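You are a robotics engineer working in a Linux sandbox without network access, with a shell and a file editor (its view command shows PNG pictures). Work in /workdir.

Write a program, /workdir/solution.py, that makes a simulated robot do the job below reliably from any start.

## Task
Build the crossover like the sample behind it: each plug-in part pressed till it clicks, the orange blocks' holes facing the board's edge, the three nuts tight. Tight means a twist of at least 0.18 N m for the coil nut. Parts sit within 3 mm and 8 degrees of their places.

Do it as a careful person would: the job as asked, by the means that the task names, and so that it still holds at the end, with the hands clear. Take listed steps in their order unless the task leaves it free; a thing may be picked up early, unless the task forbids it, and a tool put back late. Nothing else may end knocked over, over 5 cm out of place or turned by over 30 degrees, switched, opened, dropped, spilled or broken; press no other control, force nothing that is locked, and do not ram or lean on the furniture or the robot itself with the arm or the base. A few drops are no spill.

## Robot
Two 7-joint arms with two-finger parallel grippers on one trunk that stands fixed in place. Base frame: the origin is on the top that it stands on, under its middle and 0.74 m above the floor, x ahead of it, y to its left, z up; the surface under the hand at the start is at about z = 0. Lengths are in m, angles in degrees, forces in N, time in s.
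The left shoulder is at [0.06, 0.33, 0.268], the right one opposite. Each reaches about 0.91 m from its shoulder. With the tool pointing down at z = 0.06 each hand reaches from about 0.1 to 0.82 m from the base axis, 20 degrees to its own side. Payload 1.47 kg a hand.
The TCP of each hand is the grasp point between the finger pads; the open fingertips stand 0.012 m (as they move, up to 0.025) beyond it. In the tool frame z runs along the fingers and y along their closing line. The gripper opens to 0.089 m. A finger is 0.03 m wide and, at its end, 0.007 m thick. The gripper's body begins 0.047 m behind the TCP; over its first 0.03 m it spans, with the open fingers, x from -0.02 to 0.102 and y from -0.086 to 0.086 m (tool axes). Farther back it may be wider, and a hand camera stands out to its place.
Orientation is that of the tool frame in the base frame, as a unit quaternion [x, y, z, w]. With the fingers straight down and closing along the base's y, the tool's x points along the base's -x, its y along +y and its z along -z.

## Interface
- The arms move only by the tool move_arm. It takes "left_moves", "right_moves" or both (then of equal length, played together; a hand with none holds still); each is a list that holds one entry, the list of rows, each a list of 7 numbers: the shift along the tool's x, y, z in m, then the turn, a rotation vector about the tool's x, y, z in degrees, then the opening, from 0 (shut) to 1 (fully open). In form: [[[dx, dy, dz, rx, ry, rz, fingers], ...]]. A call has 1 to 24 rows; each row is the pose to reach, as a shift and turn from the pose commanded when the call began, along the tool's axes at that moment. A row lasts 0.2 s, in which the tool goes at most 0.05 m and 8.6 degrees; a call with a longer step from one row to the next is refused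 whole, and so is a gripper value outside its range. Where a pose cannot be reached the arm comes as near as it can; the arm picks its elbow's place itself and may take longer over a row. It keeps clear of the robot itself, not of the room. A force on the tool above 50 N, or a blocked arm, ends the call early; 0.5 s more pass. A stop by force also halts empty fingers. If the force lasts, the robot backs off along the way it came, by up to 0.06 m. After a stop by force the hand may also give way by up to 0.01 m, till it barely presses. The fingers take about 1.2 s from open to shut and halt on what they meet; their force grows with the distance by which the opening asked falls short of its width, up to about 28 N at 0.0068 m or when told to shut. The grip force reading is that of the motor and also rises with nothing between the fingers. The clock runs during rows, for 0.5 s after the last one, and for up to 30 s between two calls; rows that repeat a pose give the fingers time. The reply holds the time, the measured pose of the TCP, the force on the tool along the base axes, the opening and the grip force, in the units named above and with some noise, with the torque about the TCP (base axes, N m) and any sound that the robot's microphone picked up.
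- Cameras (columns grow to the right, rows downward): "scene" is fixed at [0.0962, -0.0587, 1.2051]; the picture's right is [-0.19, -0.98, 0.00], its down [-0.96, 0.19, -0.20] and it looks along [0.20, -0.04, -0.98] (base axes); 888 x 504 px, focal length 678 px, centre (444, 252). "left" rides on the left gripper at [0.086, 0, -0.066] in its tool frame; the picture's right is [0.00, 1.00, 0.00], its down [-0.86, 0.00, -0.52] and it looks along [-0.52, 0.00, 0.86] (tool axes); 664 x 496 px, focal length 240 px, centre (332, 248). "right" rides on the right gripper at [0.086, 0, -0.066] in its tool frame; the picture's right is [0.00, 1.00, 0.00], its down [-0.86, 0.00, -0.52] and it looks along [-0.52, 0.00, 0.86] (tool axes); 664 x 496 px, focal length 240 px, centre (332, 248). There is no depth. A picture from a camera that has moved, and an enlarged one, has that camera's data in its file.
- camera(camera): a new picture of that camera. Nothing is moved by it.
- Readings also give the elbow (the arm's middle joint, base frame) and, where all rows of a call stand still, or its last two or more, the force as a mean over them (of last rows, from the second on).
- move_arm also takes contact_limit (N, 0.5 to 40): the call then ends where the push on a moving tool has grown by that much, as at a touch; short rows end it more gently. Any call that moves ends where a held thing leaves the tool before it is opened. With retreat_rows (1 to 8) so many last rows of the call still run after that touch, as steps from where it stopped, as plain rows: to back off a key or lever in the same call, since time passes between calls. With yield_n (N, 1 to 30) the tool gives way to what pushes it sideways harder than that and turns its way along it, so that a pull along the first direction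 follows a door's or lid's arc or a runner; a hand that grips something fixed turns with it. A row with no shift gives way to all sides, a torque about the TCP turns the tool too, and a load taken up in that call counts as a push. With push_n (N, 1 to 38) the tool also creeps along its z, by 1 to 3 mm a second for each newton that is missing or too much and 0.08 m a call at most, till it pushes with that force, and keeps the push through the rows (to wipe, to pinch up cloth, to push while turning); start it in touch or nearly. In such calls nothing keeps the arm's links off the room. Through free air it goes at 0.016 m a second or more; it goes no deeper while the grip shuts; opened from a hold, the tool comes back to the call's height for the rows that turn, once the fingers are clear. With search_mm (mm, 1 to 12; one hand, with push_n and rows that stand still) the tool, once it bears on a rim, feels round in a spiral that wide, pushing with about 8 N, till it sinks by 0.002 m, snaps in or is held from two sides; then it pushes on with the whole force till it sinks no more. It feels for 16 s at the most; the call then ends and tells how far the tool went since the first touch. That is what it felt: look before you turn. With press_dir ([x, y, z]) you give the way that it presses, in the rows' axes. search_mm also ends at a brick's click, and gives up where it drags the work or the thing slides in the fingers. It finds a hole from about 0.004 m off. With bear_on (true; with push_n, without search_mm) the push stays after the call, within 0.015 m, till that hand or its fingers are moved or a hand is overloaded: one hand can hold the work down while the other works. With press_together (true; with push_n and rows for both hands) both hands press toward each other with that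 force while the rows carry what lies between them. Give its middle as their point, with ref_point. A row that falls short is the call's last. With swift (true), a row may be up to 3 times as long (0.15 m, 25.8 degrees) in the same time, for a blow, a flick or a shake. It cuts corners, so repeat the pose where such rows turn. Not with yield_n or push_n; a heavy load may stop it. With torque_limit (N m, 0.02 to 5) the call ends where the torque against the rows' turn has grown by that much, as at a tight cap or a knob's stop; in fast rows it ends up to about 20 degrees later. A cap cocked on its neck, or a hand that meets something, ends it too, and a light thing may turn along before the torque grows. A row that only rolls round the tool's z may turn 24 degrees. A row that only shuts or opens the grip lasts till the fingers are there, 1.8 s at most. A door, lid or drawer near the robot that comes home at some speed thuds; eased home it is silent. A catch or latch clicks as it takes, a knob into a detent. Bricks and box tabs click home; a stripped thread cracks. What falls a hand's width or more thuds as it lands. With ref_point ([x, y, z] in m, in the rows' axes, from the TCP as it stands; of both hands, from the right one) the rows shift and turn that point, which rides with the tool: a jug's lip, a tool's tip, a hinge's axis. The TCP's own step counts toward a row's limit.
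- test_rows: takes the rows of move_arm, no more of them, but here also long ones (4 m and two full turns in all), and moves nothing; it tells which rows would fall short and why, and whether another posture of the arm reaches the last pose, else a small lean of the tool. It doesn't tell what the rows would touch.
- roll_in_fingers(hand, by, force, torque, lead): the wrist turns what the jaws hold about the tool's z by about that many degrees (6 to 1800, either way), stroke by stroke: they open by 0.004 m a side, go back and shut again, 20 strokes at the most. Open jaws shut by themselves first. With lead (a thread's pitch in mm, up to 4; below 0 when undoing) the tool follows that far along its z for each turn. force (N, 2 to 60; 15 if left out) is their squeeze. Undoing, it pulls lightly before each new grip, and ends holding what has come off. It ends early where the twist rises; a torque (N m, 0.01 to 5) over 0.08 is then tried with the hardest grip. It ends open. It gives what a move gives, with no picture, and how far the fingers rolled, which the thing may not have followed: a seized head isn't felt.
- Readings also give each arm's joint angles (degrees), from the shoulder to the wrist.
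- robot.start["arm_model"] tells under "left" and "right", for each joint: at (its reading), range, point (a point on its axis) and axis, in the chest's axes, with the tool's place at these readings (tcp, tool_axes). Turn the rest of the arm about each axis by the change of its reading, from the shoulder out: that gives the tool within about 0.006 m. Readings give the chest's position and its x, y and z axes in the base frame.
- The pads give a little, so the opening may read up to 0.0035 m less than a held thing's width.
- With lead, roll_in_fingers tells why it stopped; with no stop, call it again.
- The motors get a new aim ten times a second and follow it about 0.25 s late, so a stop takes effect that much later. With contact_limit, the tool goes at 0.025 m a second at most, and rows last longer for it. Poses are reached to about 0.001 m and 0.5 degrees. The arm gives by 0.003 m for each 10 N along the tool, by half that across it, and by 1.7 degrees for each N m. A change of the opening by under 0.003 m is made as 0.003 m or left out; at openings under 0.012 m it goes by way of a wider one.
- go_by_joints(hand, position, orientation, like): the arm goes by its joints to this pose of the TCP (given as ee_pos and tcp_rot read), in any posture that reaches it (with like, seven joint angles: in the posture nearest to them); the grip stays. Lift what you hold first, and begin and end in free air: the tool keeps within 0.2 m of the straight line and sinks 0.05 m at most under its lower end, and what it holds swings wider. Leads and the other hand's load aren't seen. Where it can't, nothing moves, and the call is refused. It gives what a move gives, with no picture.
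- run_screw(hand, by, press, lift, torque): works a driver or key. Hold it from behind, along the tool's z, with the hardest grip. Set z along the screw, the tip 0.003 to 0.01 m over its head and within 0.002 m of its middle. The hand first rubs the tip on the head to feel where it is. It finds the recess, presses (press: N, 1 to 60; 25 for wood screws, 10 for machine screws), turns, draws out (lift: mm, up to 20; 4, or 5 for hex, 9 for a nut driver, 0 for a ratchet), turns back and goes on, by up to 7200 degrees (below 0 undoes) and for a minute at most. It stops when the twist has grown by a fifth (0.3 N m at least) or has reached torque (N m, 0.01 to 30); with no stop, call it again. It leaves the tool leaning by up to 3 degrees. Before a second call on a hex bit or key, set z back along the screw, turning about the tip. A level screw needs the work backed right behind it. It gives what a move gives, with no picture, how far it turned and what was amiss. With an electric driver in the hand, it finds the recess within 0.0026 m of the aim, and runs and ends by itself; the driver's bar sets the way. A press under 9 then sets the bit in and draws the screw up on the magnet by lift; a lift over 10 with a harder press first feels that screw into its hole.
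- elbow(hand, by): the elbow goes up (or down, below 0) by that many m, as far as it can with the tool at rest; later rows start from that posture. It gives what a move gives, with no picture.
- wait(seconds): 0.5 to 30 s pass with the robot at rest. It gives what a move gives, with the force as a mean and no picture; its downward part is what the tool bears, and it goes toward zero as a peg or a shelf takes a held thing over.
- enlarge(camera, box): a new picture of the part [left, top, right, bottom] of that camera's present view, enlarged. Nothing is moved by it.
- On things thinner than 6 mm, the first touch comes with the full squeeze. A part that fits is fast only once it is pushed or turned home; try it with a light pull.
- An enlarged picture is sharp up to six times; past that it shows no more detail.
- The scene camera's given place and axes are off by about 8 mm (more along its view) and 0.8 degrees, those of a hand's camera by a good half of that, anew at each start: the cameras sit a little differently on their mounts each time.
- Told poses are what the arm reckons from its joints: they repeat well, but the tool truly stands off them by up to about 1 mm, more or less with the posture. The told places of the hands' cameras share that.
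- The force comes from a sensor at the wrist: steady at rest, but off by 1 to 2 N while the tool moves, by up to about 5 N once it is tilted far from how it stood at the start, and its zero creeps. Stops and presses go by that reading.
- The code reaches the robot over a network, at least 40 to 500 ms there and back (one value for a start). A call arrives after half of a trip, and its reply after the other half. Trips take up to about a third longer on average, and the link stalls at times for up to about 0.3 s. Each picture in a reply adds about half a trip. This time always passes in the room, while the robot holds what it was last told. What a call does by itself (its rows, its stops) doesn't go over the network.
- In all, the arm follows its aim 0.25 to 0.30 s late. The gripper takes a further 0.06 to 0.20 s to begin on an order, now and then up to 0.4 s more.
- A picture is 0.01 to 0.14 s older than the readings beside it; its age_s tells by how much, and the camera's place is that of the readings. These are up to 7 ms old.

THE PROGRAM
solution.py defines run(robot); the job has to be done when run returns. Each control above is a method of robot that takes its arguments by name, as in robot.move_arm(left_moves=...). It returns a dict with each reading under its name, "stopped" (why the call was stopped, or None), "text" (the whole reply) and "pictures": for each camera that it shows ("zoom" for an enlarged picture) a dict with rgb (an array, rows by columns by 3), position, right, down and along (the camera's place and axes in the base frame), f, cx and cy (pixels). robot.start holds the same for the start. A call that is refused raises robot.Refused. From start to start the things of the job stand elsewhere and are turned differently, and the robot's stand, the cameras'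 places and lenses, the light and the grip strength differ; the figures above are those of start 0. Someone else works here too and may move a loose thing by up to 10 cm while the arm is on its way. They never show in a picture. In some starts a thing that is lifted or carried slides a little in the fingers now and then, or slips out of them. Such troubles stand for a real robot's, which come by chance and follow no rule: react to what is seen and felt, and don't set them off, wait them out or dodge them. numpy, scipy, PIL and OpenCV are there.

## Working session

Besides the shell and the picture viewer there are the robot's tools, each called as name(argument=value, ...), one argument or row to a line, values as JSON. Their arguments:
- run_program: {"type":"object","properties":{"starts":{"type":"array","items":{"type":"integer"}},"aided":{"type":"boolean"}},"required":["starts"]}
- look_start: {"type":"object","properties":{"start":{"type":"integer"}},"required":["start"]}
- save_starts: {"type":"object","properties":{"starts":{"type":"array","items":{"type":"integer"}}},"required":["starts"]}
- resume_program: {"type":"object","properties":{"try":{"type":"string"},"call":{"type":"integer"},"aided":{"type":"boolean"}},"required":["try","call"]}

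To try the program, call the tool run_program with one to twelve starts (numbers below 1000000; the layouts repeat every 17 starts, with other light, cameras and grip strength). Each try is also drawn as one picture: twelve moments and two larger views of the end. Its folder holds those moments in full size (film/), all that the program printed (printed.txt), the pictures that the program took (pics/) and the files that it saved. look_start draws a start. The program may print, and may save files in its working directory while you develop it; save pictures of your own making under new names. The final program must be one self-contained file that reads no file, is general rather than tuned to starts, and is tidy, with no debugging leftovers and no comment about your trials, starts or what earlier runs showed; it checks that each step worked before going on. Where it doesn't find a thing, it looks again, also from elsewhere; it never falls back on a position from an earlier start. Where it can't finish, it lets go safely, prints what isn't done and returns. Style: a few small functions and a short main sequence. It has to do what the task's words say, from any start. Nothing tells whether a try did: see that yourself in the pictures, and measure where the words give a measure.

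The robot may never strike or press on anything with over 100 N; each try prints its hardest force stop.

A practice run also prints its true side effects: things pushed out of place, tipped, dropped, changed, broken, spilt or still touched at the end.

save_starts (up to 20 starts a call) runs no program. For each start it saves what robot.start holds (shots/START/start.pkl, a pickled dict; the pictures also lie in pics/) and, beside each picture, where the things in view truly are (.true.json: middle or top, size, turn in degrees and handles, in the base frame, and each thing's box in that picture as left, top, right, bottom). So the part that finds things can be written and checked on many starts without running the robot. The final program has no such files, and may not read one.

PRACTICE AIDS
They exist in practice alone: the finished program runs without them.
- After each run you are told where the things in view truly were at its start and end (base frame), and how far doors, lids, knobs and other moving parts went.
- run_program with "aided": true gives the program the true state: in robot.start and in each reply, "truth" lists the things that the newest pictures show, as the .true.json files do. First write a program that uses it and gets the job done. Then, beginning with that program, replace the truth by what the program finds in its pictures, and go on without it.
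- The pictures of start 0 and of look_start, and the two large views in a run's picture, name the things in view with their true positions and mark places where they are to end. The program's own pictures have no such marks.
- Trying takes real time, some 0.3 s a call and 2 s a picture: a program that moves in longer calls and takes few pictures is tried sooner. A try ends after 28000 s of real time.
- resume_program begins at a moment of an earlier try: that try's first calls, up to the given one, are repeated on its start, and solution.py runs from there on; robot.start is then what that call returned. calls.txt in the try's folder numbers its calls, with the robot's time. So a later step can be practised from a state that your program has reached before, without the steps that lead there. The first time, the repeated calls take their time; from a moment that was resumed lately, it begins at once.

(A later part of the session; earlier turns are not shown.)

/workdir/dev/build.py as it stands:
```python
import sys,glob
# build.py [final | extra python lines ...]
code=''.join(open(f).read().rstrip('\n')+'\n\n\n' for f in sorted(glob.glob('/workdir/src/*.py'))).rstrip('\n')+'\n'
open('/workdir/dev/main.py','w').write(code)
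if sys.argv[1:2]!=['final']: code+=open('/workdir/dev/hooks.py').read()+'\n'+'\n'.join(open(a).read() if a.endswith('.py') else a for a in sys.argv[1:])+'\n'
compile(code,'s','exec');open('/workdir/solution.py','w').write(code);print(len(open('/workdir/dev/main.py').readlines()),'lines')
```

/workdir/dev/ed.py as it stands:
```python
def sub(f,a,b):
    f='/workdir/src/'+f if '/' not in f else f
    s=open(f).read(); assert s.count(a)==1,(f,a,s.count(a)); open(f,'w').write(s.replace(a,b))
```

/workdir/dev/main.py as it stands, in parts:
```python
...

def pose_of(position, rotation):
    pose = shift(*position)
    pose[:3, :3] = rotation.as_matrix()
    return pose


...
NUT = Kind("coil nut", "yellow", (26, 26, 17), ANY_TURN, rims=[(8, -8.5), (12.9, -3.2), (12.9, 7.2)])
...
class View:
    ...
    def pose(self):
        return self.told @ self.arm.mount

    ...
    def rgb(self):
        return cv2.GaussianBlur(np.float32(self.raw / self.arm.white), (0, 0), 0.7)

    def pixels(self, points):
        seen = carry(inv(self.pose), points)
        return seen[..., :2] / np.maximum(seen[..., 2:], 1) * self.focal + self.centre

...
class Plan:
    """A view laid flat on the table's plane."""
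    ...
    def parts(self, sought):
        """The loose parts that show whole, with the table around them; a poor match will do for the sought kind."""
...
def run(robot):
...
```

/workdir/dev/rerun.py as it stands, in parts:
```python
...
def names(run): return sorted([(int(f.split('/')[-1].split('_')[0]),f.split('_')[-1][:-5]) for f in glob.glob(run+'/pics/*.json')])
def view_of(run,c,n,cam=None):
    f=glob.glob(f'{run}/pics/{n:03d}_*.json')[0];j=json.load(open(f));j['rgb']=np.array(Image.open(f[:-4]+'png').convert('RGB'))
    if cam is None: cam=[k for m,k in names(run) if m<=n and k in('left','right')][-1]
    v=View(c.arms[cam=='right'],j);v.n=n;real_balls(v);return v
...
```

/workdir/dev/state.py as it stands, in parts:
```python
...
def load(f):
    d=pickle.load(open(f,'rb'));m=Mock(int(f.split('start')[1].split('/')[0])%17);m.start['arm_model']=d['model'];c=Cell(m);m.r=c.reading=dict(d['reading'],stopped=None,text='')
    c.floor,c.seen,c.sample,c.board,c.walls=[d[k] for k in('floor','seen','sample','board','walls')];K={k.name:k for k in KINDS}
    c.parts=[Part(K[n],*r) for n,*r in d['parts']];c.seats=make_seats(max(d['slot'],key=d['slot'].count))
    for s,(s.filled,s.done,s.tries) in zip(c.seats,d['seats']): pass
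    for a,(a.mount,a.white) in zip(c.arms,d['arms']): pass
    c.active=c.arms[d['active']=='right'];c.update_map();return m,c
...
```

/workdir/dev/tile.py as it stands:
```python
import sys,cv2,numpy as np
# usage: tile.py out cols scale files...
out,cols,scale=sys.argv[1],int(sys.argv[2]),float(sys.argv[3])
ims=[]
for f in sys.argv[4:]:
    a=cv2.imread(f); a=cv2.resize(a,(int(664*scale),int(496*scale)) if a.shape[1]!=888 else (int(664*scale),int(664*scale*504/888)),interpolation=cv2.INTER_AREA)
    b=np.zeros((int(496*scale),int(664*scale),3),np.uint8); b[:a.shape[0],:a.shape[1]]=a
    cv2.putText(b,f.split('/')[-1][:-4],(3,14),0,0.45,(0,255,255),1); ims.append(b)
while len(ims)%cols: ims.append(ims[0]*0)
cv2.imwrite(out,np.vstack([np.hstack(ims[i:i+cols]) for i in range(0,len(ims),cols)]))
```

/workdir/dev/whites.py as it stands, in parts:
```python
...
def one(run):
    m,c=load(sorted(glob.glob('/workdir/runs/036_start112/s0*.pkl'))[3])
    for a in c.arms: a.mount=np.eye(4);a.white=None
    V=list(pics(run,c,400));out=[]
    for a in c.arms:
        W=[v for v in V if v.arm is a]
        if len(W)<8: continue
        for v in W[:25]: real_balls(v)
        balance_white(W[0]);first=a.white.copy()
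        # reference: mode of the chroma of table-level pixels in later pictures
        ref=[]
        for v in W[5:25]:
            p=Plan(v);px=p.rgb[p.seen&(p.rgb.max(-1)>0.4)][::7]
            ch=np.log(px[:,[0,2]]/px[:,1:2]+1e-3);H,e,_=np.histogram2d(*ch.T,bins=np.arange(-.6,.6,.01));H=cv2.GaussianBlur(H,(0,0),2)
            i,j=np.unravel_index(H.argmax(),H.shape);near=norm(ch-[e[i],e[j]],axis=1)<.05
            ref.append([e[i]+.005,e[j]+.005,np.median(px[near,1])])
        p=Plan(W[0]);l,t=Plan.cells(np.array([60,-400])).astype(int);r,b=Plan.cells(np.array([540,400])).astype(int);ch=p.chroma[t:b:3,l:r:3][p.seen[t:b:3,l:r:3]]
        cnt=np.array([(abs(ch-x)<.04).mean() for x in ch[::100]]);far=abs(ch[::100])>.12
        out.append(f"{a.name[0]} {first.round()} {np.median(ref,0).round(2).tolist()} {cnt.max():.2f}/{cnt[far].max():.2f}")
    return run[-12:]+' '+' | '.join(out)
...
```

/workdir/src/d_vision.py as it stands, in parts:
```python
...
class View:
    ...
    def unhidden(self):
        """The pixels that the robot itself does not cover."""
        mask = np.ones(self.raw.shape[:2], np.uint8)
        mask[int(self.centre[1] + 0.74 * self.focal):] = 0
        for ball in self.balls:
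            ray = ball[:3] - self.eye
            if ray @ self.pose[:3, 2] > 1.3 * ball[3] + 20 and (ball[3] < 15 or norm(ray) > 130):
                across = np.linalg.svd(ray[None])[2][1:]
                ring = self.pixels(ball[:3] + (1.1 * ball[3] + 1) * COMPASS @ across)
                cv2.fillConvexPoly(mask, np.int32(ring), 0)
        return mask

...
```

View /workdir/view/a.png

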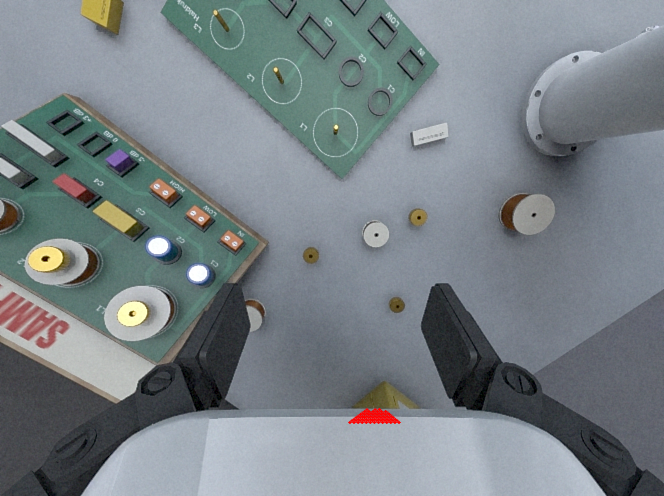

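```bash
cd /workdir; cat > /tmp/t.py <<'E'
import glob,json,cv2,numpy as np
out=[]
for f in glob.glob('/workdir/shots/*/pics/000_[lr]*t.png'):
    j=json.load(open(f[:-3]+'json'));a=np.float32(cv2.imread(f))
    top=int(j['cy']+0.45*j['f']);band=a[top:,200:470]
    g=np.median(abs(band[2:]-band[:-2]).sum(-1),1);r=np.flatnonzero(g>0.45*g.max())[0]
    out.append(((top+r+1-j['cy'])/j['f'],f))
out.sort();v=np.array([o[0] for o in out]);print(len(v),np.percentile(v,[0,1,5,25,50,75,95,100]).round(3));print(out[:8])
import subprocess;subprocess.run(['python','dev/tile.py','view/a.png','4','0.6',*[o[1] for o in out[:8]]])
E
python /tmp/t.py
```

```text
274 [0.451 0.451 0.451 0.722 0.828 0.905 1.003 1.026]
[(np.float64(0.45056320400500627), '/workdir/shots/11/pics/000_left.png'), (np.float64(0.45056320400500627), '/workdir/shots/301/pics/000_right.png'), (np.float64(0.45056320400500627), '/workdir/shots/310/pics/000_right.png'), (np.float64(0.45056320400500627), '/workdir/shots/311/pics/000_left.png'), (np.float64(0.45056320400500627), '/workdir/shots/319/pics/000_left.png'), (np.float64(0.45056320400500627), '/workdir/shots/320/pics/000_left.png'), (np.float64(0.45056320400500627), '/workdir/shots/321/pics/000_left.png'), (np.float64(0.45056320400500627), '/workdir/shots/324/pics/000_right.png')]
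```

View /workdir/view/a.png

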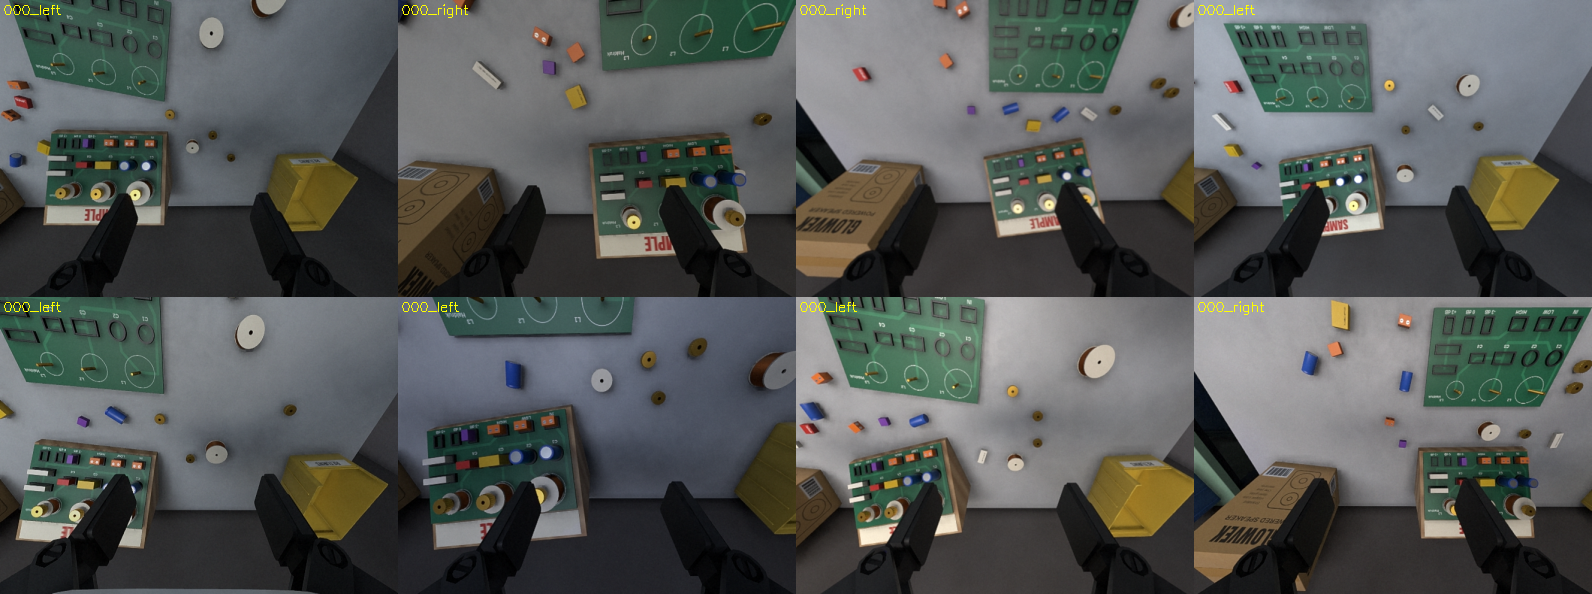

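```bash
cd /workdir; cat > /tmp/t.py <<'E'
import glob,json,cv2,numpy as np
out=[]
for f in glob.glob('/workdir/shots/*/pics/000_[lr]*t.png'):
    j=json.load(open(f[:-3]+'json'));a=np.float32(cv2.imread(f))
    top=int(j['cy']+0.45*j['f']);band=a[top:,200:470]
    g=np.median((band[4:]-band[:-4]).sum(-1),1);r=np.flatnonzero(g>30)
    if len(r): out.append((round((top+r[0]+2-j['cy'])/j['f'],2),f))
out.sort();v=np.array([o[0] for o in out]);print(len(v),v[:40])
import subprocess;subprocess.run(['python','dev/tile.py','view/a.png','4','0.5',*[o[1] for o in out[:4]]])
E
python /tmp/t.py
```

```text
248 [0.46 0.48 0.48 0.49 0.5  0.5  0.53 0.55 0.63 0.65 0.66 0.67 0.68 0.68
 0.68 0.68 0.68 0.69 0.69 0.69 0.7  0.7  0.71 0.71 0.71 0.71 0.71 0.71
 0.71 0.72 0.72 0.72 0.72 0.73 0.74 0.74 0.74 0.74 0.74 0.75]
```

View /workdir/view/a.png

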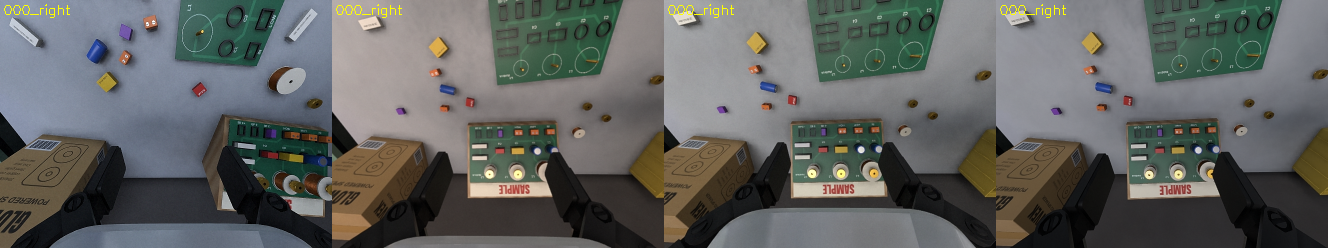

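```bash
cd /workdir/dev; python - <<'E'
from ed import sub
sub('d_vision.py','mask[int(self.centre[1] + 0.74 * self.focal):] = 0','mask[int(self.centre[1] + 0.62 * self.focal):] = 0  # the gripper\'s body')
E
cd ..; python dev/build.py; cp -r src bak/src052
```

```text
1654 lines
```

run_program(
  starts=[505,508,513,516,517,518,519,520,521,522,523,524],
  aided=true,
)

```text
start 505: the program ran to its end; ended at 2650 s after 1349 calls; force stops 0; side effects: none; picture: runs/052_start505/film.png
truly, at the start (base frame, m): crossover board middle [0.264, 0.021, 0.026], turned -86.0 degrees; large coil middle [0.188, 0.406, 0.016], turned -76.0 degrees; medium coil middle [0.615, 0.226, 0.014], turned -176.0 degrees; small coil middle [0.368, 0.272, 0.011], turned 74.0 degrees; coil nut middle [0.305, 0.298, 0.009], turned -125.0 degrees; coil nut middle [0.465, 0.226, 0.009], turned -75.0 degrees; coil nut middle [0.426, 0.39, 0.009], turned -34.0 degrees; round capacitor middle [0.193, -0.211, 0.013], turned 44.0 degrees; round capacitor middle [0.279, -0.449, 0.013], turned -53.0 degrees; film capacitor middle [0.416, -0.174, 0.009], turned -159.0 degrees; film capacitor middle [0.062, -0.248, 0.007], turned -31.0 degrees; power resistor middle [0.377, -0.339, 0.006], turned -139.0 degrees; power resistor middle [0.22, 0.221, 0.006], turned 149.0 degrees; terminal block middle [0.342, -0.169, 0.008], turned 119.0 degrees; terminal block middle [0.32, -0.222, 0.011], turned -120.0 degrees; terminal block middle [0.269, -0.337, 0.008], turned -50.0 degrees
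truly, at the end (base frame, m): crossover board middle [0.264, 0.021, 0.026], turned -86.0 degrees; large coil middle [0.311, 0.127, 0.026], turned -155.0 degrees; medium coil middle [0.317, 0.033, 0.023], turned 38.0 degrees; small coil middle [0.325, -0.053, 0.021], turned 45.0 degrees; coil nut middle [0.324, -0.053, 0.04], turned -153.0 degrees; coil nut middle [0.312, 0.127, 0.05], turned -11.0 degrees; coil nut middle [0.318, 0.033, 0.045], turned -129.0 degrees; round capacitor middle [0.244, 0.142, 0.031], turned 169.0 degrees; round capacitor middle [0.247, 0.09, 0.031], turned 145.0 degrees; film capacitor middle [0.251, 0.032, 0.025], turned 94.0 degrees; film capacitor middle [0.255, -0.024, 0.022], turned -86.0 degrees; power resistor middle [0.281, -0.09, 0.019], turned 94.0 degrees; power resistor middle [0.243, -0.092, 0.019], turned 94.0 degrees; terminal block middle [0.186, 0.138, 0.021], turned -86.0 degrees; terminal block middle [0.189, 0.086, 0.021], turned -87.0 degrees; terminal block middle [0.193, 0.035, 0.021], turned -87.0 degrees
Setback: the power resistor slipped out
Setback: found no way to bring the red film capacitor to its place
Setback: the level link slipped out
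Setback: the level link does not click
Setback: the level link slipped out
Setback: the medium coil slipped out
Setback: the medium coil slipped out
Setback: the level link does not click
Setback: found no way to bring the red film capacitor to its place
Setback: the coil nut slipped out
Setback: the coil nut slipped out

start 508: the program ran to its end; ended at 1855 s after 986 calls; force stops 0; side effects: none; picture: runs/052_start508/film.png
truly, at the start (base frame, m): crossover board middle [0.272, 0.083, 0.026], turned -98.0 degrees; large coil middle [0.296, 0.475, 0.016], turned -115.0 degrees; medium coil middle [0.564, 0.325, 0.014], turned -54.0 degrees; small coil middle [0.087, 0.226, 0.011], turned -112.0 degrees; coil nut middle [0.355, 0.304, 0.009], turned -98.0 degrees; coil nut middle [0.417, 0.373, 0.009], turned -32.0 degrees; coil nut middle [0.497, 0.385, 0.009], turned 73.0 degrees; round capacitor middle [0.403, -0.201, 0.013], turned 3.0 degrees; round capacitor middle [0.429, 0.064, 0.013], turned 110.0 degrees; film capacitor middle [0.319, -0.332, 0.009], turned 51.0 degrees; film capacitor middle [0.454, -0.248, 0.007], turned -179.0 degrees; power resistor middle [0.506, -0.339, 0.006], turned -89.0 degrees; power resistor middle [0.547, 0.224, 0.006], turned 163.0 degrees; terminal block middle [0.327, -0.13, 0.011], turned -66.0 degrees; terminal block middle [0.449, -0.115, 0.008], turned -155.0 degrees; terminal block middle [0.136, -0.208, 0.008], turned -30.0 degrees
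truly, at the end (base frame, m): crossover board middle [0.272, 0.083, 0.026], turned -97.0 degrees; large coil middle [0.339, 0.177, 0.026], turned -134.0 degrees; medium coil middle [0.328, 0.084, 0.023], turned -101.0 degrees; small coil middle [0.318, -0.002, 0.021], turned -40.0 degrees; coil nut middle [0.34, 0.177, 0.05], turned -165.0 degrees; coil nut middle [0.328, 0.084, 0.045], turned -138.0 degrees; coil nut middle [0.317, -0.001, 0.04], turned 4.0 degrees; round capacitor middle [0.269, 0.154, 0.031], turned -48.0 degrees; round capacitor middle [0.276, 0.205, 0.031], turned -21.0 degrees; film capacitor middle [0.262, 0.096, 0.025], turned -97.0 degrees; film capacitor middle [0.255, 0.04, 0.022], turned 82.0 degrees; power resistor middle [0.23, -0.025, 0.019], turned -97.0 degrees; power resistor middle [0.268, -0.03, 0.019], turned -97.0 degrees; terminal block middle [0.212, 0.161, 0.021], turned -97.0 degrees; terminal block middle [0.205, 0.109, 0.021], turned -97.0 degrees; terminal block middle [0.218, 0.213, 0.021], turned -97.0 degrees
Setback: the fingers did not get the terminal block
Setback: found no way to bring the small coil to its place
Setback: found no way to bring the small coil to its place

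start 513: the program ran to its end; ended at 3088 s after 1759 calls; force stops 0; side effects: none; picture: runs/052_start513/film.png
truly, at the start (base frame, m): crossover board middle [0.266, 0.026, 0.026], turned -84.0 degrees; large coil middle [0.228, 0.37, 0.016], turned 76.0 degrees; medium coil middle [0.047, 0.2, 0.014], turned 34.0 degrees; small coil middle [0.548, 0.19, 0.011], turned 64.0 degrees; coil nut middle [0.444, 0.186, 0.009], turned -53.0 degrees; coil nut middle [0.488, 0.269, 0.009], turned -128.0 degrees; coil nut middle [0.36, 0.358, 0.009], turned -122.0 degrees; round capacitor middle [0.39, -0.265, 0.013], turned -104.0 degrees; round capacitor middle [0.098, -0.073, 0.013], turned -109.0 degrees; film capacitor middle [0.28, -0.265, 0.009], turned 125.0 degrees; film capacitor middle [0.432, -0.203, 0.007], turned 167.0 degrees; power resistor middle [0.23, -0.421, 0.006], turned 100.0 degrees; power resistor middle [0.353, 0.484, 0.006], turned -103.0 degrees; terminal block middle [0.143, -0.177, 0.011], turned -93.0 degrees; terminal block middle [0.452, -0.289, 0.011], turned -95.0 degrees; terminal block middle [0.34, -0.29, 0.011], turned -74.0 degrees
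truly, at the end (base frame, m): crossover board middle [0.266, 0.027, 0.026], turned -84.0 degrees; large coil middle [0.31, 0.135, 0.026], turned 155.0 degrees; medium coil middle [0.32, 0.04, 0.023], turned -57.0 degrees; small coil middle [0.33, -0.045, 0.021], turned 51.0 degrees; coil nut middle [0.32, 0.041, 0.045], turned -107.0 degrees; coil nut middle [0.329, -0.045, 0.04], turned 155.0 degrees; coil nut middle [0.31, 0.134, 0.05], turned 153.0 degrees; round capacitor middle [0.247, 0.095, 0.031], turned 136.0 degrees; round capacitor middle [0.241, 0.147, 0.031], turned 68.0 degrees; film capacitor middle [0.253, 0.037, 0.025], turned 96.0 degrees; film capacitor middle [0.259, -0.019, 0.022], turned 96.0 degrees; power resistor middle [0.288, -0.083, 0.019], turned -84.0 degrees; power resistor middle [0.25, -0.088, 0.019], turned -84.0 degrees; terminal block middle [0.184, 0.141, 0.021], turned -84.0 degrees; terminal block middle [0.195, 0.037, 0.021], turned -83.0 degrees; terminal block middle [0.189, 0.089, 0.021], turned -84.0 degrees
Setback: the fingers did not get the round capacitor
Setback: the power resistor is no longer there
Setback: found no coil nut
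Setback: found no coil nut
Setback: found no coil nut where one seemed to be
Setback: found no coil nut
Setback: found no coil nut
Setback: found no coil nut
Setback: found no coil nut
Setback: found no coil nut
Setback: found no coil nut

start 516: the program ran to its end; ended at 1998 s after 960 calls; force stops 0; side effects: none; picture: runs/052_start516/film.png
truly, at the start (base frame, m): crossover board middle [0.263, -0.093, 0.026], turned -170.0 degrees; large coil middle [0.603, 0.138, 0.016], turned 66.0 degrees; medium coil middle [0.332, 0.183, 0.014], turned 165.0 degrees; small coil middle [0.077, 0.206, 0.011], turned 13.0 degrees; coil nut middle [0.328, 0.093, 0.009], turned 51.0 degrees; coil nut middle [0.5, 0.146, 0.009], turned -129.0 degrees; coil nut middle [0.348, 0.271, 0.009], turned -86.0 degrees; round capacitor middle [0.372, -0.251, 0.013], turned 100.0 degrees; round capacitor middle [0.233, -0.253, 0.013], turned -15.0 degrees; film capacitor middle [0.44, -0.302, 0.009], turned -1.0 degrees; film capacitor middle [0.506, -0.384, 0.007], turned 64.0 degrees; power resistor middle [0.372, -0.539, 0.006], turned 15.0 degrees; power resistor middle [0.229, 0.143, 0.006], turned 172.0 degrees; terminal block middle [0.307, -0.262, 0.011], turned -122.0 degrees; terminal block middle [0.406, -0.393, 0.011], turned -114.0 degrees; terminal block middle [0.347, -0.349, 0.008], turned 142.0 degrees
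truly, at the end (base frame, m): crossover board middle [0.262, -0.092, 0.026], turned -170.0 degrees; large coil middle [0.373, -0.128, 0.026], turned 41.0 degrees; medium coil middle [0.28, -0.144, 0.023], turned 118.0 degrees; small coil middle [0.195, -0.161, 0.021], turned -67.0 degrees; coil nut middle [0.373, -0.128, 0.05], turned 14.0 degrees; coil nut middle [0.28, -0.145, 0.045], turned 151.0 degrees; coil nut middle [0.195, -0.16, 0.04], turned 176.0 degrees; round capacitor middle [0.329, -0.068, 0.031], turned 109.0 degrees; round capacitor middle [0.38, -0.058, 0.031], turned 45.0 degrees; film capacitor middle [0.272, -0.078, 0.025], turned 10.0 degrees; film capacitor middle [0.216, -0.088, 0.022], turned -170.0 degrees; power resistor middle [0.147, -0.085, 0.019], turned 10.0 degrees; power resistor middle [0.154, -0.122, 0.019], turned 10.0 degrees; terminal block middle [0.37, -0.001, 0.021], turned -170.0 degrees; terminal block middle [0.267, -0.02, 0.021], turned -170.0 degrees; terminal block middle [0.318, -0.011, 0.021], turned -170.0 degrees

start 517: the program ran to its end; ended at 2405 s after 1062 calls; force stops 0; side effects: none; picture: runs/052_start517/film.png
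truly, at the start (base frame, m): crossover board middle [0.293, 0.099, 0.026], turned -91.0 degrees; large coil middle [0.365, 0.546, 0.016], turned 112.0 degrees; medium coil middle [0.11, 0.446, 0.014], turned -58.0 degrees; small coil middle [0.289, 0.349, 0.011], turned -66.0 degrees; coil nut middle [0.357, 0.338, 0.009], turned 84.0 degrees; coil nut middle [0.409, 0.301, 0.009], turned -126.0 degrees; coil nut middle [0.339, 0.421, 0.009], turned -111.0 degrees; round capacitor middle [0.538, -0.111, 0.013], turned -131.0 degrees; round capacitor middle [0.122, -0.192, 0.013], turned -64.0 degrees; film capacitor middle [0.384, -0.151, 0.009], turned 6.0 degrees; film capacitor middle [0.252, -0.315, 0.007], turned 131.0 degrees; power resistor middle [0.578, -0.249, 0.006], turned 91.0 degrees; power resistor middle [0.478, 0.252, 0.006], turned -146.0 degrees; terminal block middle [0.355, -0.102, 0.008], turned 124.0 degrees; terminal block middle [0.302, -0.084, 0.011], turned -116.0 degrees; terminal block middle [0.195, -0.198, 0.011], turned -85.0 degrees
truly, at the end (base frame, m): crossover board middle [0.292, 0.099, 0.026], turned -91.0 degrees; large coil middle [0.349, 0.2, 0.026], turned 5.0 degrees; medium coil middle [0.348, 0.106, 0.023], turned 154.0 degrees; small coil middle [0.347, 0.02, 0.021], turned -138.0 degrees; coil nut middle [0.347, 0.106, 0.045], turned 11.0 degrees; coil nut middle [0.349, 0.2, 0.05], turned -139.0 degrees; coil nut middle [0.346, 0.02, 0.04], turned 164.0 degrees; round capacitor middle [0.282, 0.17, 0.031], turned -37.0 degrees; round capacitor middle [0.282, 0.222, 0.031], turned -17.0 degrees; film capacitor middle [0.281, 0.112, 0.025], turned -91.0 degrees; film capacitor middle [0.28, 0.055, 0.022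], turned -91.0 degrees; power resistor middle [0.3, -0.013, 0.019], turned 89.0 degrees; power resistor middle [0.262, -0.012, 0.019], turned 89.0 degrees; terminal block middle [0.224, 0.223, 0.021], turned -91.0 degrees; terminal block middle [0.224, 0.171, 0.021], turned -91.0 degrees; terminal block middle [0.223, 0.119, 0.021], turned -91.0 degrees
Setback: found no way to bring the power resistor to its place
Setback: found no way to bring the terminal block to its place
Setback: the level link does not click
Setback: the level link does not click
Setback: the fingers did not get the small coil

start 518: the program ran to its end; ended at 2066 s after 1016 calls; force stops 0; side effects: none; picture: runs/052_start518/film.png
truly, at the start (base frame, m): crossover board middle [0.281, -0.053, 0.026], turned -92.0 degrees; large coil middle [0.063, 0.114, 0.016], turned -144.0 degrees; medium coil middle [0.334, 0.225, 0.014], turned 14.0 degrees; small coil middle [0.272, 0.35, 0.011], turned 4.0 degrees; coil nut middle [0.435, -0.007, 0.009], turned 69.0 degrees; coil nut middle [0.413, 0.151, 0.009], turned -84.0 degrees; coil nut middle [0.456, 0.272, 0.009], turned 91.0 degrees; round capacitor middle [0.165, -0.447, 0.013], turned -81.0 degrees; round capacitor middle [0.264, -0.559, 0.013], turned -99.0 degrees; film capacitor middle [0.477, -0.212, 0.009], turned -159.0 degrees; film capacitor middle [0.215, -0.52, 0.007], turned 14.0 degrees; power resistor middle [0.178, -0.283, 0.006], turned -17.0 degrees; power resistor middle [0.417, -0.081, 0.006], turned 108.0 degrees; terminal block middle [0.259, -0.273, 0.008], turned -27.0 degrees; terminal block middle [0.383, -0.312, 0.011], turned -142.0 degrees; terminal block middle [0.277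, -0.46, 0.011], turned -88.0 degrees
truly, at the end (base frame, m): crossover board middle [0.281, -0.053, 0.026], turned -93.0 degrees; large coil middle [0.341, 0.047, 0.026], turned 129.0 degrees; medium coil middle [0.336, -0.046, 0.023], turned -7.0 degrees; small coil middle [0.332, -0.133, 0.021], turned 6.0 degrees; coil nut middle [0.341, 0.047, 0.05], turned -49.0 degrees; coil nut middle [0.336, -0.047, 0.045], turned -95.0 degrees; coil nut middle [0.332, -0.133, 0.04], turned -21.0 degrees; round capacitor middle [0.275, 0.07, 0.031], turned -2.0 degrees; round capacitor middle [0.272, 0.018, 0.031], turned -69.0 degrees; film capacitor middle [0.269, -0.04, 0.025], turned 87.0 degrees; film capacitor middle [0.267, -0.097, 0.022], turned -92.0 degrees; power resistor middle [0.248, -0.163, 0.019], turned -92.0 degrees; power resistor middle [0.286, -0.165, 0.019], turned 88.0 degrees; terminal block middle [0.217, 0.073, 0.021], turned -93.0 degrees; terminal block middle [0.214, 0.021, 0.021], turned -93.0 degrees; terminal block middle [0.212, -0.031, 0.021], turned -93.0 degrees
Setback: the level link does not click

start 519: the program ran to its end; ended at 2517 s after 1114 calls; force stops 0; side effects: none; picture: runs/052_start519/film.png
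truly, at the start (base frame, m): crossover board middle [0.3, -0.1, 0.026], turned -90.0 degrees; large coil middle [0.136, -0.107, 0.016], turned 165.0 degrees; medium coil middle [0.397, 0.337, 0.014], turned -66.0 degrees; small coil middle [0.159, 0.214, 0.011], turned 161.0 degrees; coil nut middle [0.339, 0.139, 0.009], turned -18.0 degrees; coil nut middle [0.291, 0.102, 0.009], turned 73.0 degrees; coil nut middle [0.46, 0.088, 0.009], turned 10.0 degrees; round capacitor middle [0.428, -0.507, 0.013], turned 157.0 degrees; round capacitor middle [0.448, -0.078, 0.013], turned -24.0 degrees; film capacitor middle [0.411, -0.316, 0.009], turned 123.0 degrees; film capacitor middle [0.359, -0.531, 0.007], turned -57.0 degrees; power resistor middle [0.411, -0.424, 0.006], turned -58.0 degrees; power resistor middle [0.188, 0.101, 0.006], turned -156.0 degrees; terminal block middle [0.256, -0.323, 0.011], turned -110.0 degrees; terminal block middle [0.358, -0.341, 0.011], turned -102.0 degrees; terminal block middle [0.274, -0.47, 0.008], turned -69.0 degrees
truly, at the end (base frame, m): crossover board middle [0.3, -0.099, 0.026], turned -90.0 degrees; large coil middle [0.354, 0.003, 0.026], turned 176.0 degrees; medium coil middle [0.354, -0.092, 0.023], turned -129.0 degrees; small coil middle [0.355, -0.178, 0.021], turned 176.0 degrees; coil nut middle [0.355, -0.177, 0.04], turned -88.0 degrees; coil nut middle [0.355, 0.003, 0.05], turned 32.0 degrees; coil nut middle [0.355, -0.091, 0.045], turned -61.0 degrees; round capacitor middle [0.288, -0.029, 0.031], turned 152.0 degrees; round capacitor middle [0.288, 0.023, 0.031], turned -140.0 degrees; film capacitor middle [0.288, -0.087, 0.025], turned -90.0 degrees; film capacitor middle [0.288, -0.144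, 0.022], turned -90.0 degrees; power resistor middle [0.272, -0.211, 0.019], turned -90.0 degrees; power resistor middle [0.31, -0.211, 0.019], turned 90.0 degrees; terminal block middle [0.23, 0.023, 0.021], turned -90.0 degrees; terminal block middle [0.23, -0.029, 0.021], turned -90.0 degrees; terminal block middle [0.23, -0.081, 0.021], turned -90.0 degrees
Setback: the level link does not click
Setback: the level link does not click

start 520: the program ran to its end; ended at 1962 s after 1086 calls; force stops 0; side effects: none; picture: runs/052_start520/film.png
truly, at the start (base frame, m): crossover board middle [0.308, 0.036, 0.026], turned 97.0 degrees; large coil middle [0.189, 0.39, 0.016], turned -83.0 degrees; medium coil middle [0.09, 0.189, 0.014], turned 151.0 degrees; small coil middle [0.494, 0.458, 0.011], turned -163.0 degrees; coil nut middle [0.316, 0.281, 0.009], turned -7.0 degrees; coil nut middle [0.318, 0.356, 0.009], turned -122.0 degrees; coil nut middle [0.422, 0.302, 0.009], turned 41.0 degrees; round capacitor middle [0.574, -0.265, 0.013], turned -96.0 degrees; round capacitor middle [0.246, -0.237, 0.013], turned -85.0 degrees; film capacitor middle [0.129, -0.029, 0.009], turned 63.0 degrees; film capacitor middle [0.426, -0.357, 0.007], turned 23.0 degrees; power resistor middle [0.38, -0.285, 0.006], turned -33.0 degrees; power resistor middle [0.42, 0.361, 0.006], turned 5.0 degrees; terminal block middle [0.159, -0.159, 0.011], turned -99.0 degrees; terminal block middle [0.349, -0.159, 0.008], turned -58.0 degrees; terminal block middle [0.293, -0.341, 0.011], turned -32.0 degrees
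truly, at the end (base frame, m): crossover board middle [0.308, 0.036, 0.026], turned 97.0 degrees; large coil middle [0.265, -0.072, 0.026], turned 29.0 degrees; medium coil middle [0.254, 0.021, 0.023], turned -110.0 degrees; small coil middle [0.244, 0.107, 0.021], turned 120.0 degrees; coil nut middle [0.266, -0.072, 0.05], turned -54.0 degrees; coil nut middle [0.244, 0.106, 0.04], turned 177.0 degrees; coil nut middle [0.254, 0.021, 0.045], turned -59.0 degrees; round capacitor middle [0.329, -0.032, 0.031], turned 83.0 degrees; round capacitor middle [0.335, -0.084, 0.031], turned 33.0 degrees; film capacitor middle [0.321, 0.026, 0.025], turned -83.0 degrees; film capacitor middle [0.314, 0.082, 0.022], turned -83.0 degrees; power resistor middle [0.322, 0.151, 0.019], turned -83.0 degrees; power resistor middle [0.284, 0.146, 0.019], turned -83.0 degrees; terminal block middle [0.386, -0.025, 0.021], turned 97.0 degrees; terminal block middle [0.393, -0.076, 0.021], turned 97.0 degrees; terminal block middle [0.38, 0.027, 0.021], turned 97.0 degrees
Setback: found no way to bring the power resistor to its place
Setback: found no way to bring the round capacitor to its place
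Setback: the level link does not click
Setback: the level link does not click
Setback: found no way to bring the round capacitor to its place

start 521: the program ran to its end; ended at 2072 s after 962 calls; force stops 0; side effects: none; picture: runs/052_start521/film.png
truly, at the start (base frame, m): crossover board middle [0.26, -0.271, 0.026], turned -101.0 degrees; large coil middle [0.187, 0.077, 0.016], turned -79.0 degrees; medium coil middle [0.244, -0.028, 0.014], turned -161.0 degrees; small coil middle [0.514, -0.071, 0.011], turned -62.0 degrees; coil nut middle [0.414, -0.13, 0.009], turned -179.0 degrees; coil nut middle [0.477, -0.011, 0.009], turned -65.0 degrees; coil nut middle [0.557, 0.052, 0.009], turned -62.0 degrees; round capacitor middle [0.564, -0.631, 0.013], turned -33.0 degrees; round capacitor middle [0.397, -0.63, 0.013], turned 20.0 degrees; film capacitor middle [0.519, -0.516, 0.009], turned 145.0 degrees; film capacitor middle [0.384, -0.502, 0.007], turned -109.0 degrees; power resistor middle [0.494, -0.71, 0.006], turned 129.0 degrees; power resistor middle [0.118, -0.055, 0.006], turned -104.0 degrees; terminal block middle [0.343, -0.485, 0.011], turned -98.0 degrees; terminal block middle [0.418, -0.551, 0.011], turned -144.0 degrees; terminal block middle [0.145, -0.602, 0.008], turned 174.0 degrees
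truly, at the end (base frame, m): crossover board middle [0.26, -0.271, 0.026], turned -101.0 degrees; large coil middle [0.334, -0.181, 0.026], turned -128.0 degrees; medium coil middle [0.315, -0.274, 0.023], turned -154.0 degrees; small coil middle [0.3, -0.358, 0.021], turned -29.0 degrees; coil nut middle [0.333, -0.181, 0.05], turned -36.0 degrees; coil nut middle [0.316, -0.274, 0.045], turned -119.0 degrees; coil nut middle [0.299, -0.358, 0.04], turned 87.0 degrees; round capacitor middle [0.262, -0.2, 0.031], turned 44.0 degrees; round capacitor middle [0.271, -0.149, 0.031], turned 35.0 degrees; film capacitor middle [0.251, -0.257, 0.025], turned -101.0 degrees; film capacitor middle [0.24, -0.313, 0.022], turned -101.0 degrees; power resistor middle [0.211, -0.376, 0.019], turned -101.0 degrees; power resistor middle [0.249, -0.383, 0.019], turned 78.0 degrees; terminal block middle [0.215, -0.138, 0.021], turned -101.0 degrees; terminal block middle [0.195, -0.24, 0.021], turned -101.0 degrees; terminal block middle [0.205, -0.189, 0.021], turned -101.0 degrees

start 522: the program ran to its end; ended at 1840 s after 1010 calls; force stops 0; side effects: none; picture: runs/052_start522/film.png
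truly, at the start (base frame, m): crossover board middle [0.264, 0.021, 0.026], turned -86.0 degrees; large coil middle [0.188, 0.406, 0.016], turned -76.0 degrees; medium coil middle [0.615, 0.226, 0.014], turned -176.0 degrees; small coil middle [0.368, 0.272, 0.011], turned 74.0 degrees; coil nut middle [0.305, 0.298, 0.009], turned -125.0 degrees; coil nut middle [0.465, 0.226, 0.009], turned -75.0 degrees; coil nut middle [0.426, 0.39, 0.009], turned -34.0 degrees; round capacitor middle [0.193, -0.211, 0.013], turned 44.0 degrees; round capacitor middle [0.279, -0.449, 0.013], turned -53.0 degrees; film capacitor middle [0.416, -0.174, 0.009], turned -159.0 degrees; film capacitor middle [0.062, -0.248, 0.007], turned -31.0 degrees; power resistor middle [0.377, -0.339, 0.006], turned -139.0 degrees; power resistor middle [0.22, 0.221, 0.006], turned 149.0 degrees; terminal block middle [0.342, -0.169, 0.008], turned 119.0 degrees; terminal block middle [0.32, -0.222, 0.011], turned -120.0 degrees; terminal block middle [0.269, -0.337, 0.008], turned -50.0 degrees
truly, at the end (base frame, m): crossover board middle [0.264, 0.021, 0.026], turned -86.0 degrees; large coil middle [0.312, 0.127, 0.026], turned -153.0 degrees; medium coil middle [0.319, 0.033, 0.023], turned 39.0 degrees; small coil middle [0.325, -0.053, 0.021], turned -26.0 degrees; coil nut middle [0.319, 0.033, 0.045], turned -175.0 degrees; coil nut middle [0.313, 0.127, 0.05], turned -123.0 degrees; coil nut middle [0.324, -0.053, 0.04], turned -115.0 degrees; round capacitor middle [0.245, 0.142, 0.031], turned 136.0 degrees; round capacitor middle [0.248, 0.09, 0.031], turned 41.0 degrees; film capacitor middle [0.252, 0.032, 0.025], turned -86.0 degrees; film capacitor middle [0.255, -0.024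, 0.022], turned -86.0 degrees; power resistor middle [0.244, -0.092, 0.019], turned -86.0 degrees; power resistor middle [0.281, -0.09, 0.019], turned 94.0 degrees; terminal block middle [0.187, 0.138, 0.021], turned -87.0 degrees; terminal block middle [0.19, 0.087, 0.021], turned -86.0 degrees; terminal block middle [0.193, 0.035, 0.021], turned -86.0 degrees
Setback: the fingers did not get the terminal block
Setback: found no way to bring the red film capacitor to its place
Setback: found no way to bring the red film capacitor to its place

start 523: the program ran to its end; ended at 2087 s after 1118 calls; force stops 0; side effects: none; picture: runs/052_start523/film.png
truly, at the start (base frame, m): crossover board middle [0.266, -0.284, 0.026], turned -95.0 degrees; large coil middle [0.527, -0.016, 0.016], turned 13.0 degrees; medium coil middle [0.266, 0.031, 0.014], turned -38.0 degrees; small coil middle [0.195, -0.004, 0.011], turned 6.0 degrees; coil nut middle [0.433, -0.159, 0.009], turned -111.0 degrees; coil nut middle [0.555, -0.088, 0.009], turned 92.0 degrees; coil nut middle [0.412, 0.155, 0.009], turned 174.0 degrees; round capacitor middle [0.423, -0.264, 0.013], turned -130.0 degrees; round capacitor middle [0.093, -0.435, 0.013], turned -174.0 degrees; film capacitor middle [0.407, -0.548, 0.009], turned 23.0 degrees; film capacitor middle [0.337, -0.66, 0.007], turned 6.0 degrees; power resistor middle [0.068, -0.562, 0.006], turned -154.0 degrees; power resistor middle [0.105, -0.192, 0.006], turned 134.0 degrees; terminal block middle [0.146, -0.482, 0.011], turned -123.0 degrees; terminal block middle [0.338, -0.543, 0.011], turned -138.0 degrees; terminal block middle [0.211, -0.64, 0.011], turned -104.0 degrees
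truly, at the end (base frame, m): crossover board middle [0.264, -0.283, 0.026], turned -95.0 degrees; large coil middle [0.328, -0.185, 0.026], turned -23.0 degrees; medium coil middle [0.32, -0.28, 0.023], turned -49.0 degrees; small coil middle [0.313, -0.365, 0.021], turned -52.0 degrees; coil nut middle [0.328, -0.186, 0.05], turned -135.0 degrees; coil nut middle [0.32, -0.28, 0.045], turned 63.0 degrees; coil nut middle [0.312, -0.366, 0.04], turned 107.0 degrees; round capacitor middle [0.263, -0.161, 0.031], turned -162.0 degrees; round capacitor middle [0.259, -0.212, 0.031], turned -58.0 degrees; film capacitor middle [0.254, -0.27, 0.025], turned -95.0 degrees; film capacitor middle [0.249, -0.327, 0.022], turned -95.0 degrees; power resistor middle [0.227, -0.392, 0.019], turned -95.0 degrees; power resistor middle [0.265, -0.396, 0.019], turned -95.0 degrees; terminal block middle [0.205, -0.155, 0.021], turned -95.0 degrees; terminal block middle [0.201, -0.207, 0.021], turned -95.0 degrees; terminal block middle [0.196, -0.259, 0.021], turned -95.0 degrees
Setback: the round capacitor slipped out
Setback: the level link slipped out
Setback: found no power resistor where one seemed to be
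Setback: the level link does not click
Setback: the level link does not click

start 524: the program ran to its end; ended at 2434 s after 1370 calls; force stops 0; side effects: none; picture: runs/052_start524/film.png
truly, at the start (base frame, m): crossover board middle [0.247, -0.051, 0.026], turned -89.0 degrees; large coil middle [0.395, 0.362, 0.016], turned -160.0 degrees; medium coil middle [0.157, 0.161, 0.014], turned 45.0 degrees; small coil middle [0.411, 0.053, 0.011], turned 54.0 degrees; coil nut middle [0.378, 0.134, 0.009], turned -158.0 degrees; coil nut middle [0.36, 0.215, 0.009], turned -70.0 degrees; coil nut middle [0.444, 0.167, 0.009], turned -83.0 degrees; round capacitor middle [0.403, -0.109, 0.013], turned -16.0 degrees; round capacitor middle [0.196, -0.34, 0.013], turned 102.0 degrees; film capacitor middle [0.302, -0.519, 0.009], turned -30.0 degrees; film capacitor middle [0.324, -0.434, 0.007], turned 32.0 degrees; power resistor middle [0.068, -0.08, 0.006], turned -140.0 degrees; terminal block middle [0.107, -0.143, 0.008], turned 148.0 degrees; terminal block middle [0.242, -0.343, 0.011], turned -94.0 degrees; terminal block middle [0.322, -0.297, 0.011], turned -33.0 degrees; level link middle [0.078, -0.421, 0.007], turned -40.0 degrees
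truly, at the end (base frame, m): crossover board middle [0.247, -0.05, 0.026], turned -89.0 degrees; large coil middle [0.3, 0.052, 0.026], turned 141.0 degrees; medium coil middle [0.302, -0.042, 0.023], turned 5.0 degrees; small coil middle [0.304, -0.127, 0.021], turned 26.0 degrees; coil nut middle [0.3, 0.053, 0.05], turned 144.0 degrees; coil nut middle [0.302, -0.041, 0.045], turned -150.0 degrees; coil nut middle [0.303, -0.127, 0.04], turned -154.0 degrees; round capacitor middle [0.233, 0.072, 0.031], turned -154.0 degrees; round capacitor middle [0.234, 0.02, 0.031], turned 15.0 degrees; film capacitor middle [0.235, -0.038, 0.025], turned -89.0 degrees; film capacitor middle [0.236, -0.095, 0.022], turned -89.0 degrees; power resistor middle [0.259, -0.162, 0.019], turned -90.0 degrees; power resistor middle [0.221, -0.163, 0.019], turned -89.0 degrees; terminal block middle [0.176, 0.019, 0.021], turned -89.0 degrees; terminal block middle [0.177, -0.033, 0.021], turned -89.0 degrees; terminal block middle [0.175, 0.071, 0.021], turned -89.0 degrees
Setback: the power resistor is no longer there
Setback: the terminal block slipped out
Setback: the red film capacitor has moved
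Setback: found no way to bring the level link to its place
Setback: found no way to bring the power resistor to its place
Setback: the large coil slipped out
Setback: found no way to bring the power resistor to its place
Setback: found no way to bring the level link to its place
Setback: the level link does not click
Setback: found no way to bring the power resistor to its place
Setback: the level link does not go into its place
Setback: the level link does not click
```

```bash
cd /workdir; grep -E "survey|TROUBLE|== fill coil nut|FALLEN|RESCUED|SLIP" runs/052_start513/log.txt | cut -c1-420; echo; grep -B4 -A1 SLIP runs/052_start505/log.txt | grep -E "plan|SLIP|held" | cut -c1-230
```

```text
[64 100s 88r] survey 17 coi(450,197) coi(490,273) lar(228,371) lev(465,-447) med(48,201) pow(229,-420) pow(236,-434) pow(352,487) pow(365,362) red(432,-201) rou(390,-262) rou(95,-76) sma(548,193) ter(143,-181) ter(340,-292) ter(452,-289) yel(282,-264) [42, 42, 42, 42, 42] walls [670.  686.6 658. ]
[197 309s 243r] TROUBLE the fingers did not get the round capacitor
[257 390s 303r] TROUBLE the power resistor is no longer there
[688 1036s 989r] TROUBLE found no free way for the arm
[792 1190s 1155r] == fill coil nut [-102.   55.] try 0
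[853 1396s 1444r] == fill coil nut [-8. 55.] try 0
[913 1600s 1700r] == fill coil nut [78. 55.] try 0
[1001 1752s 1817r] TROUBLE found no coil nut
[1011 1766s 1830r]   FALLEN coil nut None []
[1011 1766s 1830r] == fill coil nut [78. 55.] try 1
[1112 1918s 1942r] TROUBLE found no coil nut
[1121 1932s 1956r]   FALLEN coil nut None []
[1121 1932s 1956r] == fill coil nut [78. 55.] try 2
[1153 1985s 2003r] TROUBLE found no coil nut where one seemed to be
[1153 1985s 2003r] == fill coil nut [78. 55.] try 3
[1212 2081s 2096r] TROUBLE found no coil nut
[1221 2095s 2112r]   FALLEN coil nut None []
[1221 2095s 2112r] == fill coil nut [78. 55.] try 4
[1325 2263s 2230r] TROUBLE found no coil nut
[1334 2274s 2239r]   FALLEN coil nut None []
[1334 2274s 2239r] == fill coil nut [78. 55.] try 5
[1419 2420s 2344r] TROUBLE found no coil nut
[1429 2433s 2357r]   FALLEN coil nut None []
[1429 2433s 2357r] == fill coil nut [78. 55.] try 6
[1508 2567s 2465r] TROUBLE found no coil nut
[1517 2581s 2478r]   FALLEN coil nut None []
[1517 2581s 2478r] == fill coil nut [78. 55.] try 7
[1584 2695s 2571r] TROUBLE found no coil nut
[1593 2707s 2584r]   FALLEN coil nut None []
[1593 2707s 2584r] == fill coil nut [78. 55.] try 8
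[1688 2873s 2715r] TROUBLE found no coil nut
[1698 2888s 2729r]   FALLEN coil nut None []
[1698 2888s 2729r] == fill coil nut [78. 55.] try 9

[148 235s 186r] plan 0.2s left FLIP tilt 60 w 48/64 to [440. -80.] q [ -68.   53.    3.   72.   43.   97. -138.] [-58.  38.  -2.  87.  28.  73.  48.]
[159 254s 198r] SLIP move_arm [(array([431., -78.,  95.]), 22.700000000000003)] stopped in row 3 (left hand): the held thing left the tool; the commanded pose is now the measured one
[470 775s 703r] plan 0.3s right FLIP tilt 60 w 21/37 to [ 440. -200.] q [ -32.   47.   47.  102.   -6.  100. -147.] [  4.  12.  -1. 126.  28.  62.  39.]
[481 794s 728r] SLIP move_arm [(array([ 384., -222.,   96.]), 0.0)] stopped in row 3 (right hand): the held thing left the tool; the commanded pose is now the measured one
[680 1112s 1012r] plan 1.1s right FLIP tilt 60 w 13/29 to [ 340. -220.] q [  -9.   17.   -2.  133.   39.   83. -159.] [ 25.   7.   0. 131.  -5.  72.  -6.]
[692 1134s 1026r] SLIP move_arm [(array([ 352., -235.,   95.]), 0.0)] stopped in row 3 (right hand): the held thing left the tool; the commanded pose is now the measured one
[745 1214s 1107r] plan 0.7s left FIT tilt 25 w 48/64 to [317.9  33.2] q [ -1.  21.  -4. 118. -37.  33. -93.] [-40.  14.  -4. 119.  -7.  71. -15.]
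[755 1234s 1120r] SLIP move_arm [(array([613., 230.,  96.]), 21.5)] stopped in row 3 (left hand): the held thing left the tool; the commanded pose is now the measured one
[832 1353s 1256r] plan 0.7s left FIT tilt 25 w 48/64 to [317.8  31.1] q [  2.  24.  -7. 111. -31.  46. -75.] [-44.  16.  -7. 117.   4.  73.   3.]
[847 1380s 1277r] SLIP go_by_joints [(array([582., 254., 152.]), 14.0)] stopped (left hand): the held thing left the tool; the commanded pose is now the measured one
[1071 1744s 1594r] plan 1.0s left FIT tilt 0 w 26/42 to [313.2 125.6] q [-18.   3.   4. 138.  -0.  39. -81.] [-45. -21.   7. 154.   3.  47. -75.]
[1079 1756s 1603r]   held [-0.4  0.4 21.2] d [-0.4  0.4 -0. ] yaw 0.0 score 0.65 w 26.0 [('coil nut', array([-1.1,  0.5,  0. ]), -76.0, 0)]
[1080 1756s 1605r] SLIP move_arm [(array([465., 225.,  95.]), 0.0)] stopped in row 3 (left hand): the held thing left the tool; the commanded pose is now the measured one
[1097 1783s 1631r] plan 1.6s left SHIFT tilt 0 w 14/30 to [420. 240.] q [-94.   1.  82. 142.  -2.  38. 138.] [-12.  -5.  -2. 148.  -0.  38.  90.]
[1104 1797s 1641r] SLIP move_arm [(array([452., 243.,  96.]), 0.0)] stopped in row 3 (left hand): the held thing left the tool; the commanded pose is now the measured one
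```

```bash
cd /workdir; cat > /tmp/t.py <<'E'
import sys;sys.path.insert(0,'/workdir/dev')
from rerun import *
run='/workdir/runs/052_start513';m,c=load(sorted(glob.glob(run+'/s0*.pkl'))[0]);P=np.array([360,358,8.]);crops=[]
for f in sorted(glob.glob(run+'/s[01]*.pkl')):
    d=pickle.load(open(f,'rb'));print(f[-8:-4],[(n[:5],p[:3,3].round(),round(x)) for n,p,x,t in d['parts'] if norm(p[:2,3]-P[:2])<30],end=' ') if int(f[-8:-4])%3==0 else 0
print()
for n,k in names(run):
    if k=='zoom' or n==0: continue
    j=json.load(open(f'{run}/pics/{n:03d}_{k}.json'));e=np.array(j['position'])*1e3
    if norm(e-P)>450: continue
    v=view_of(run,c,n,k);x,y=np.int32(v.pixels(P[None])[0])
    if not(10<x<654 and 10<y<400): continue
    p=Plan(v);got=[q for q in p.parts(NUT) if norm(q.pose[:2,3]-P[:2])<30]
    a=cv2.copyMakeBorder(np.uint8(np.clip(v.rgb[...,::-1]*130,0,255)),25,25,25,25,0)[y:y+50,x:x+50];a=cv2.resize(a,(150,150))
    cv2.putText(a,f"{n}{k[0]} {norm(e-P):.0f} {[q.kind.name[:3] for q in got]}",(2,12),0,0.42,(0,0,255),1);crops.append(a)
while len(crops)%12: crops.append(crops[0]*0)
cv2.imwrite('view/a.png',np.vstack([np.hstack(crops[i:i+12]) for i in range(0,len(crops),12)]));print([a.white for a in c.arms])
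E
time python /tmp/t.py
```

```text
0102 [('power', array([365., 362.,  24.]), 361)] 0336 [('coil ', array([359., 360.,   8.]), 222)] 0489 [('coil ', array([359., 360.,   8.]), 222)] 0567 [('coil ', array([359., 360.,   8.]), 222)] 0621 [('coil ', array([359., 360.,   8.]), 222)] 0705 [('coil ', array([359., 360.,   8.]), 222)] 0765 [('coil ', array([359., 360.,   8.]), 222)] 0792 [('coil ', array([359., 359.,   8.]), 214)] 1011 [] 1221 [] 1593 [] 1698 [] 
[array([182.2, 187.1, 196.6]), array([130.7, 135.5, 143.4])]
real	0m55.746s
user	0m32.308s
sys	0m1.097s
```

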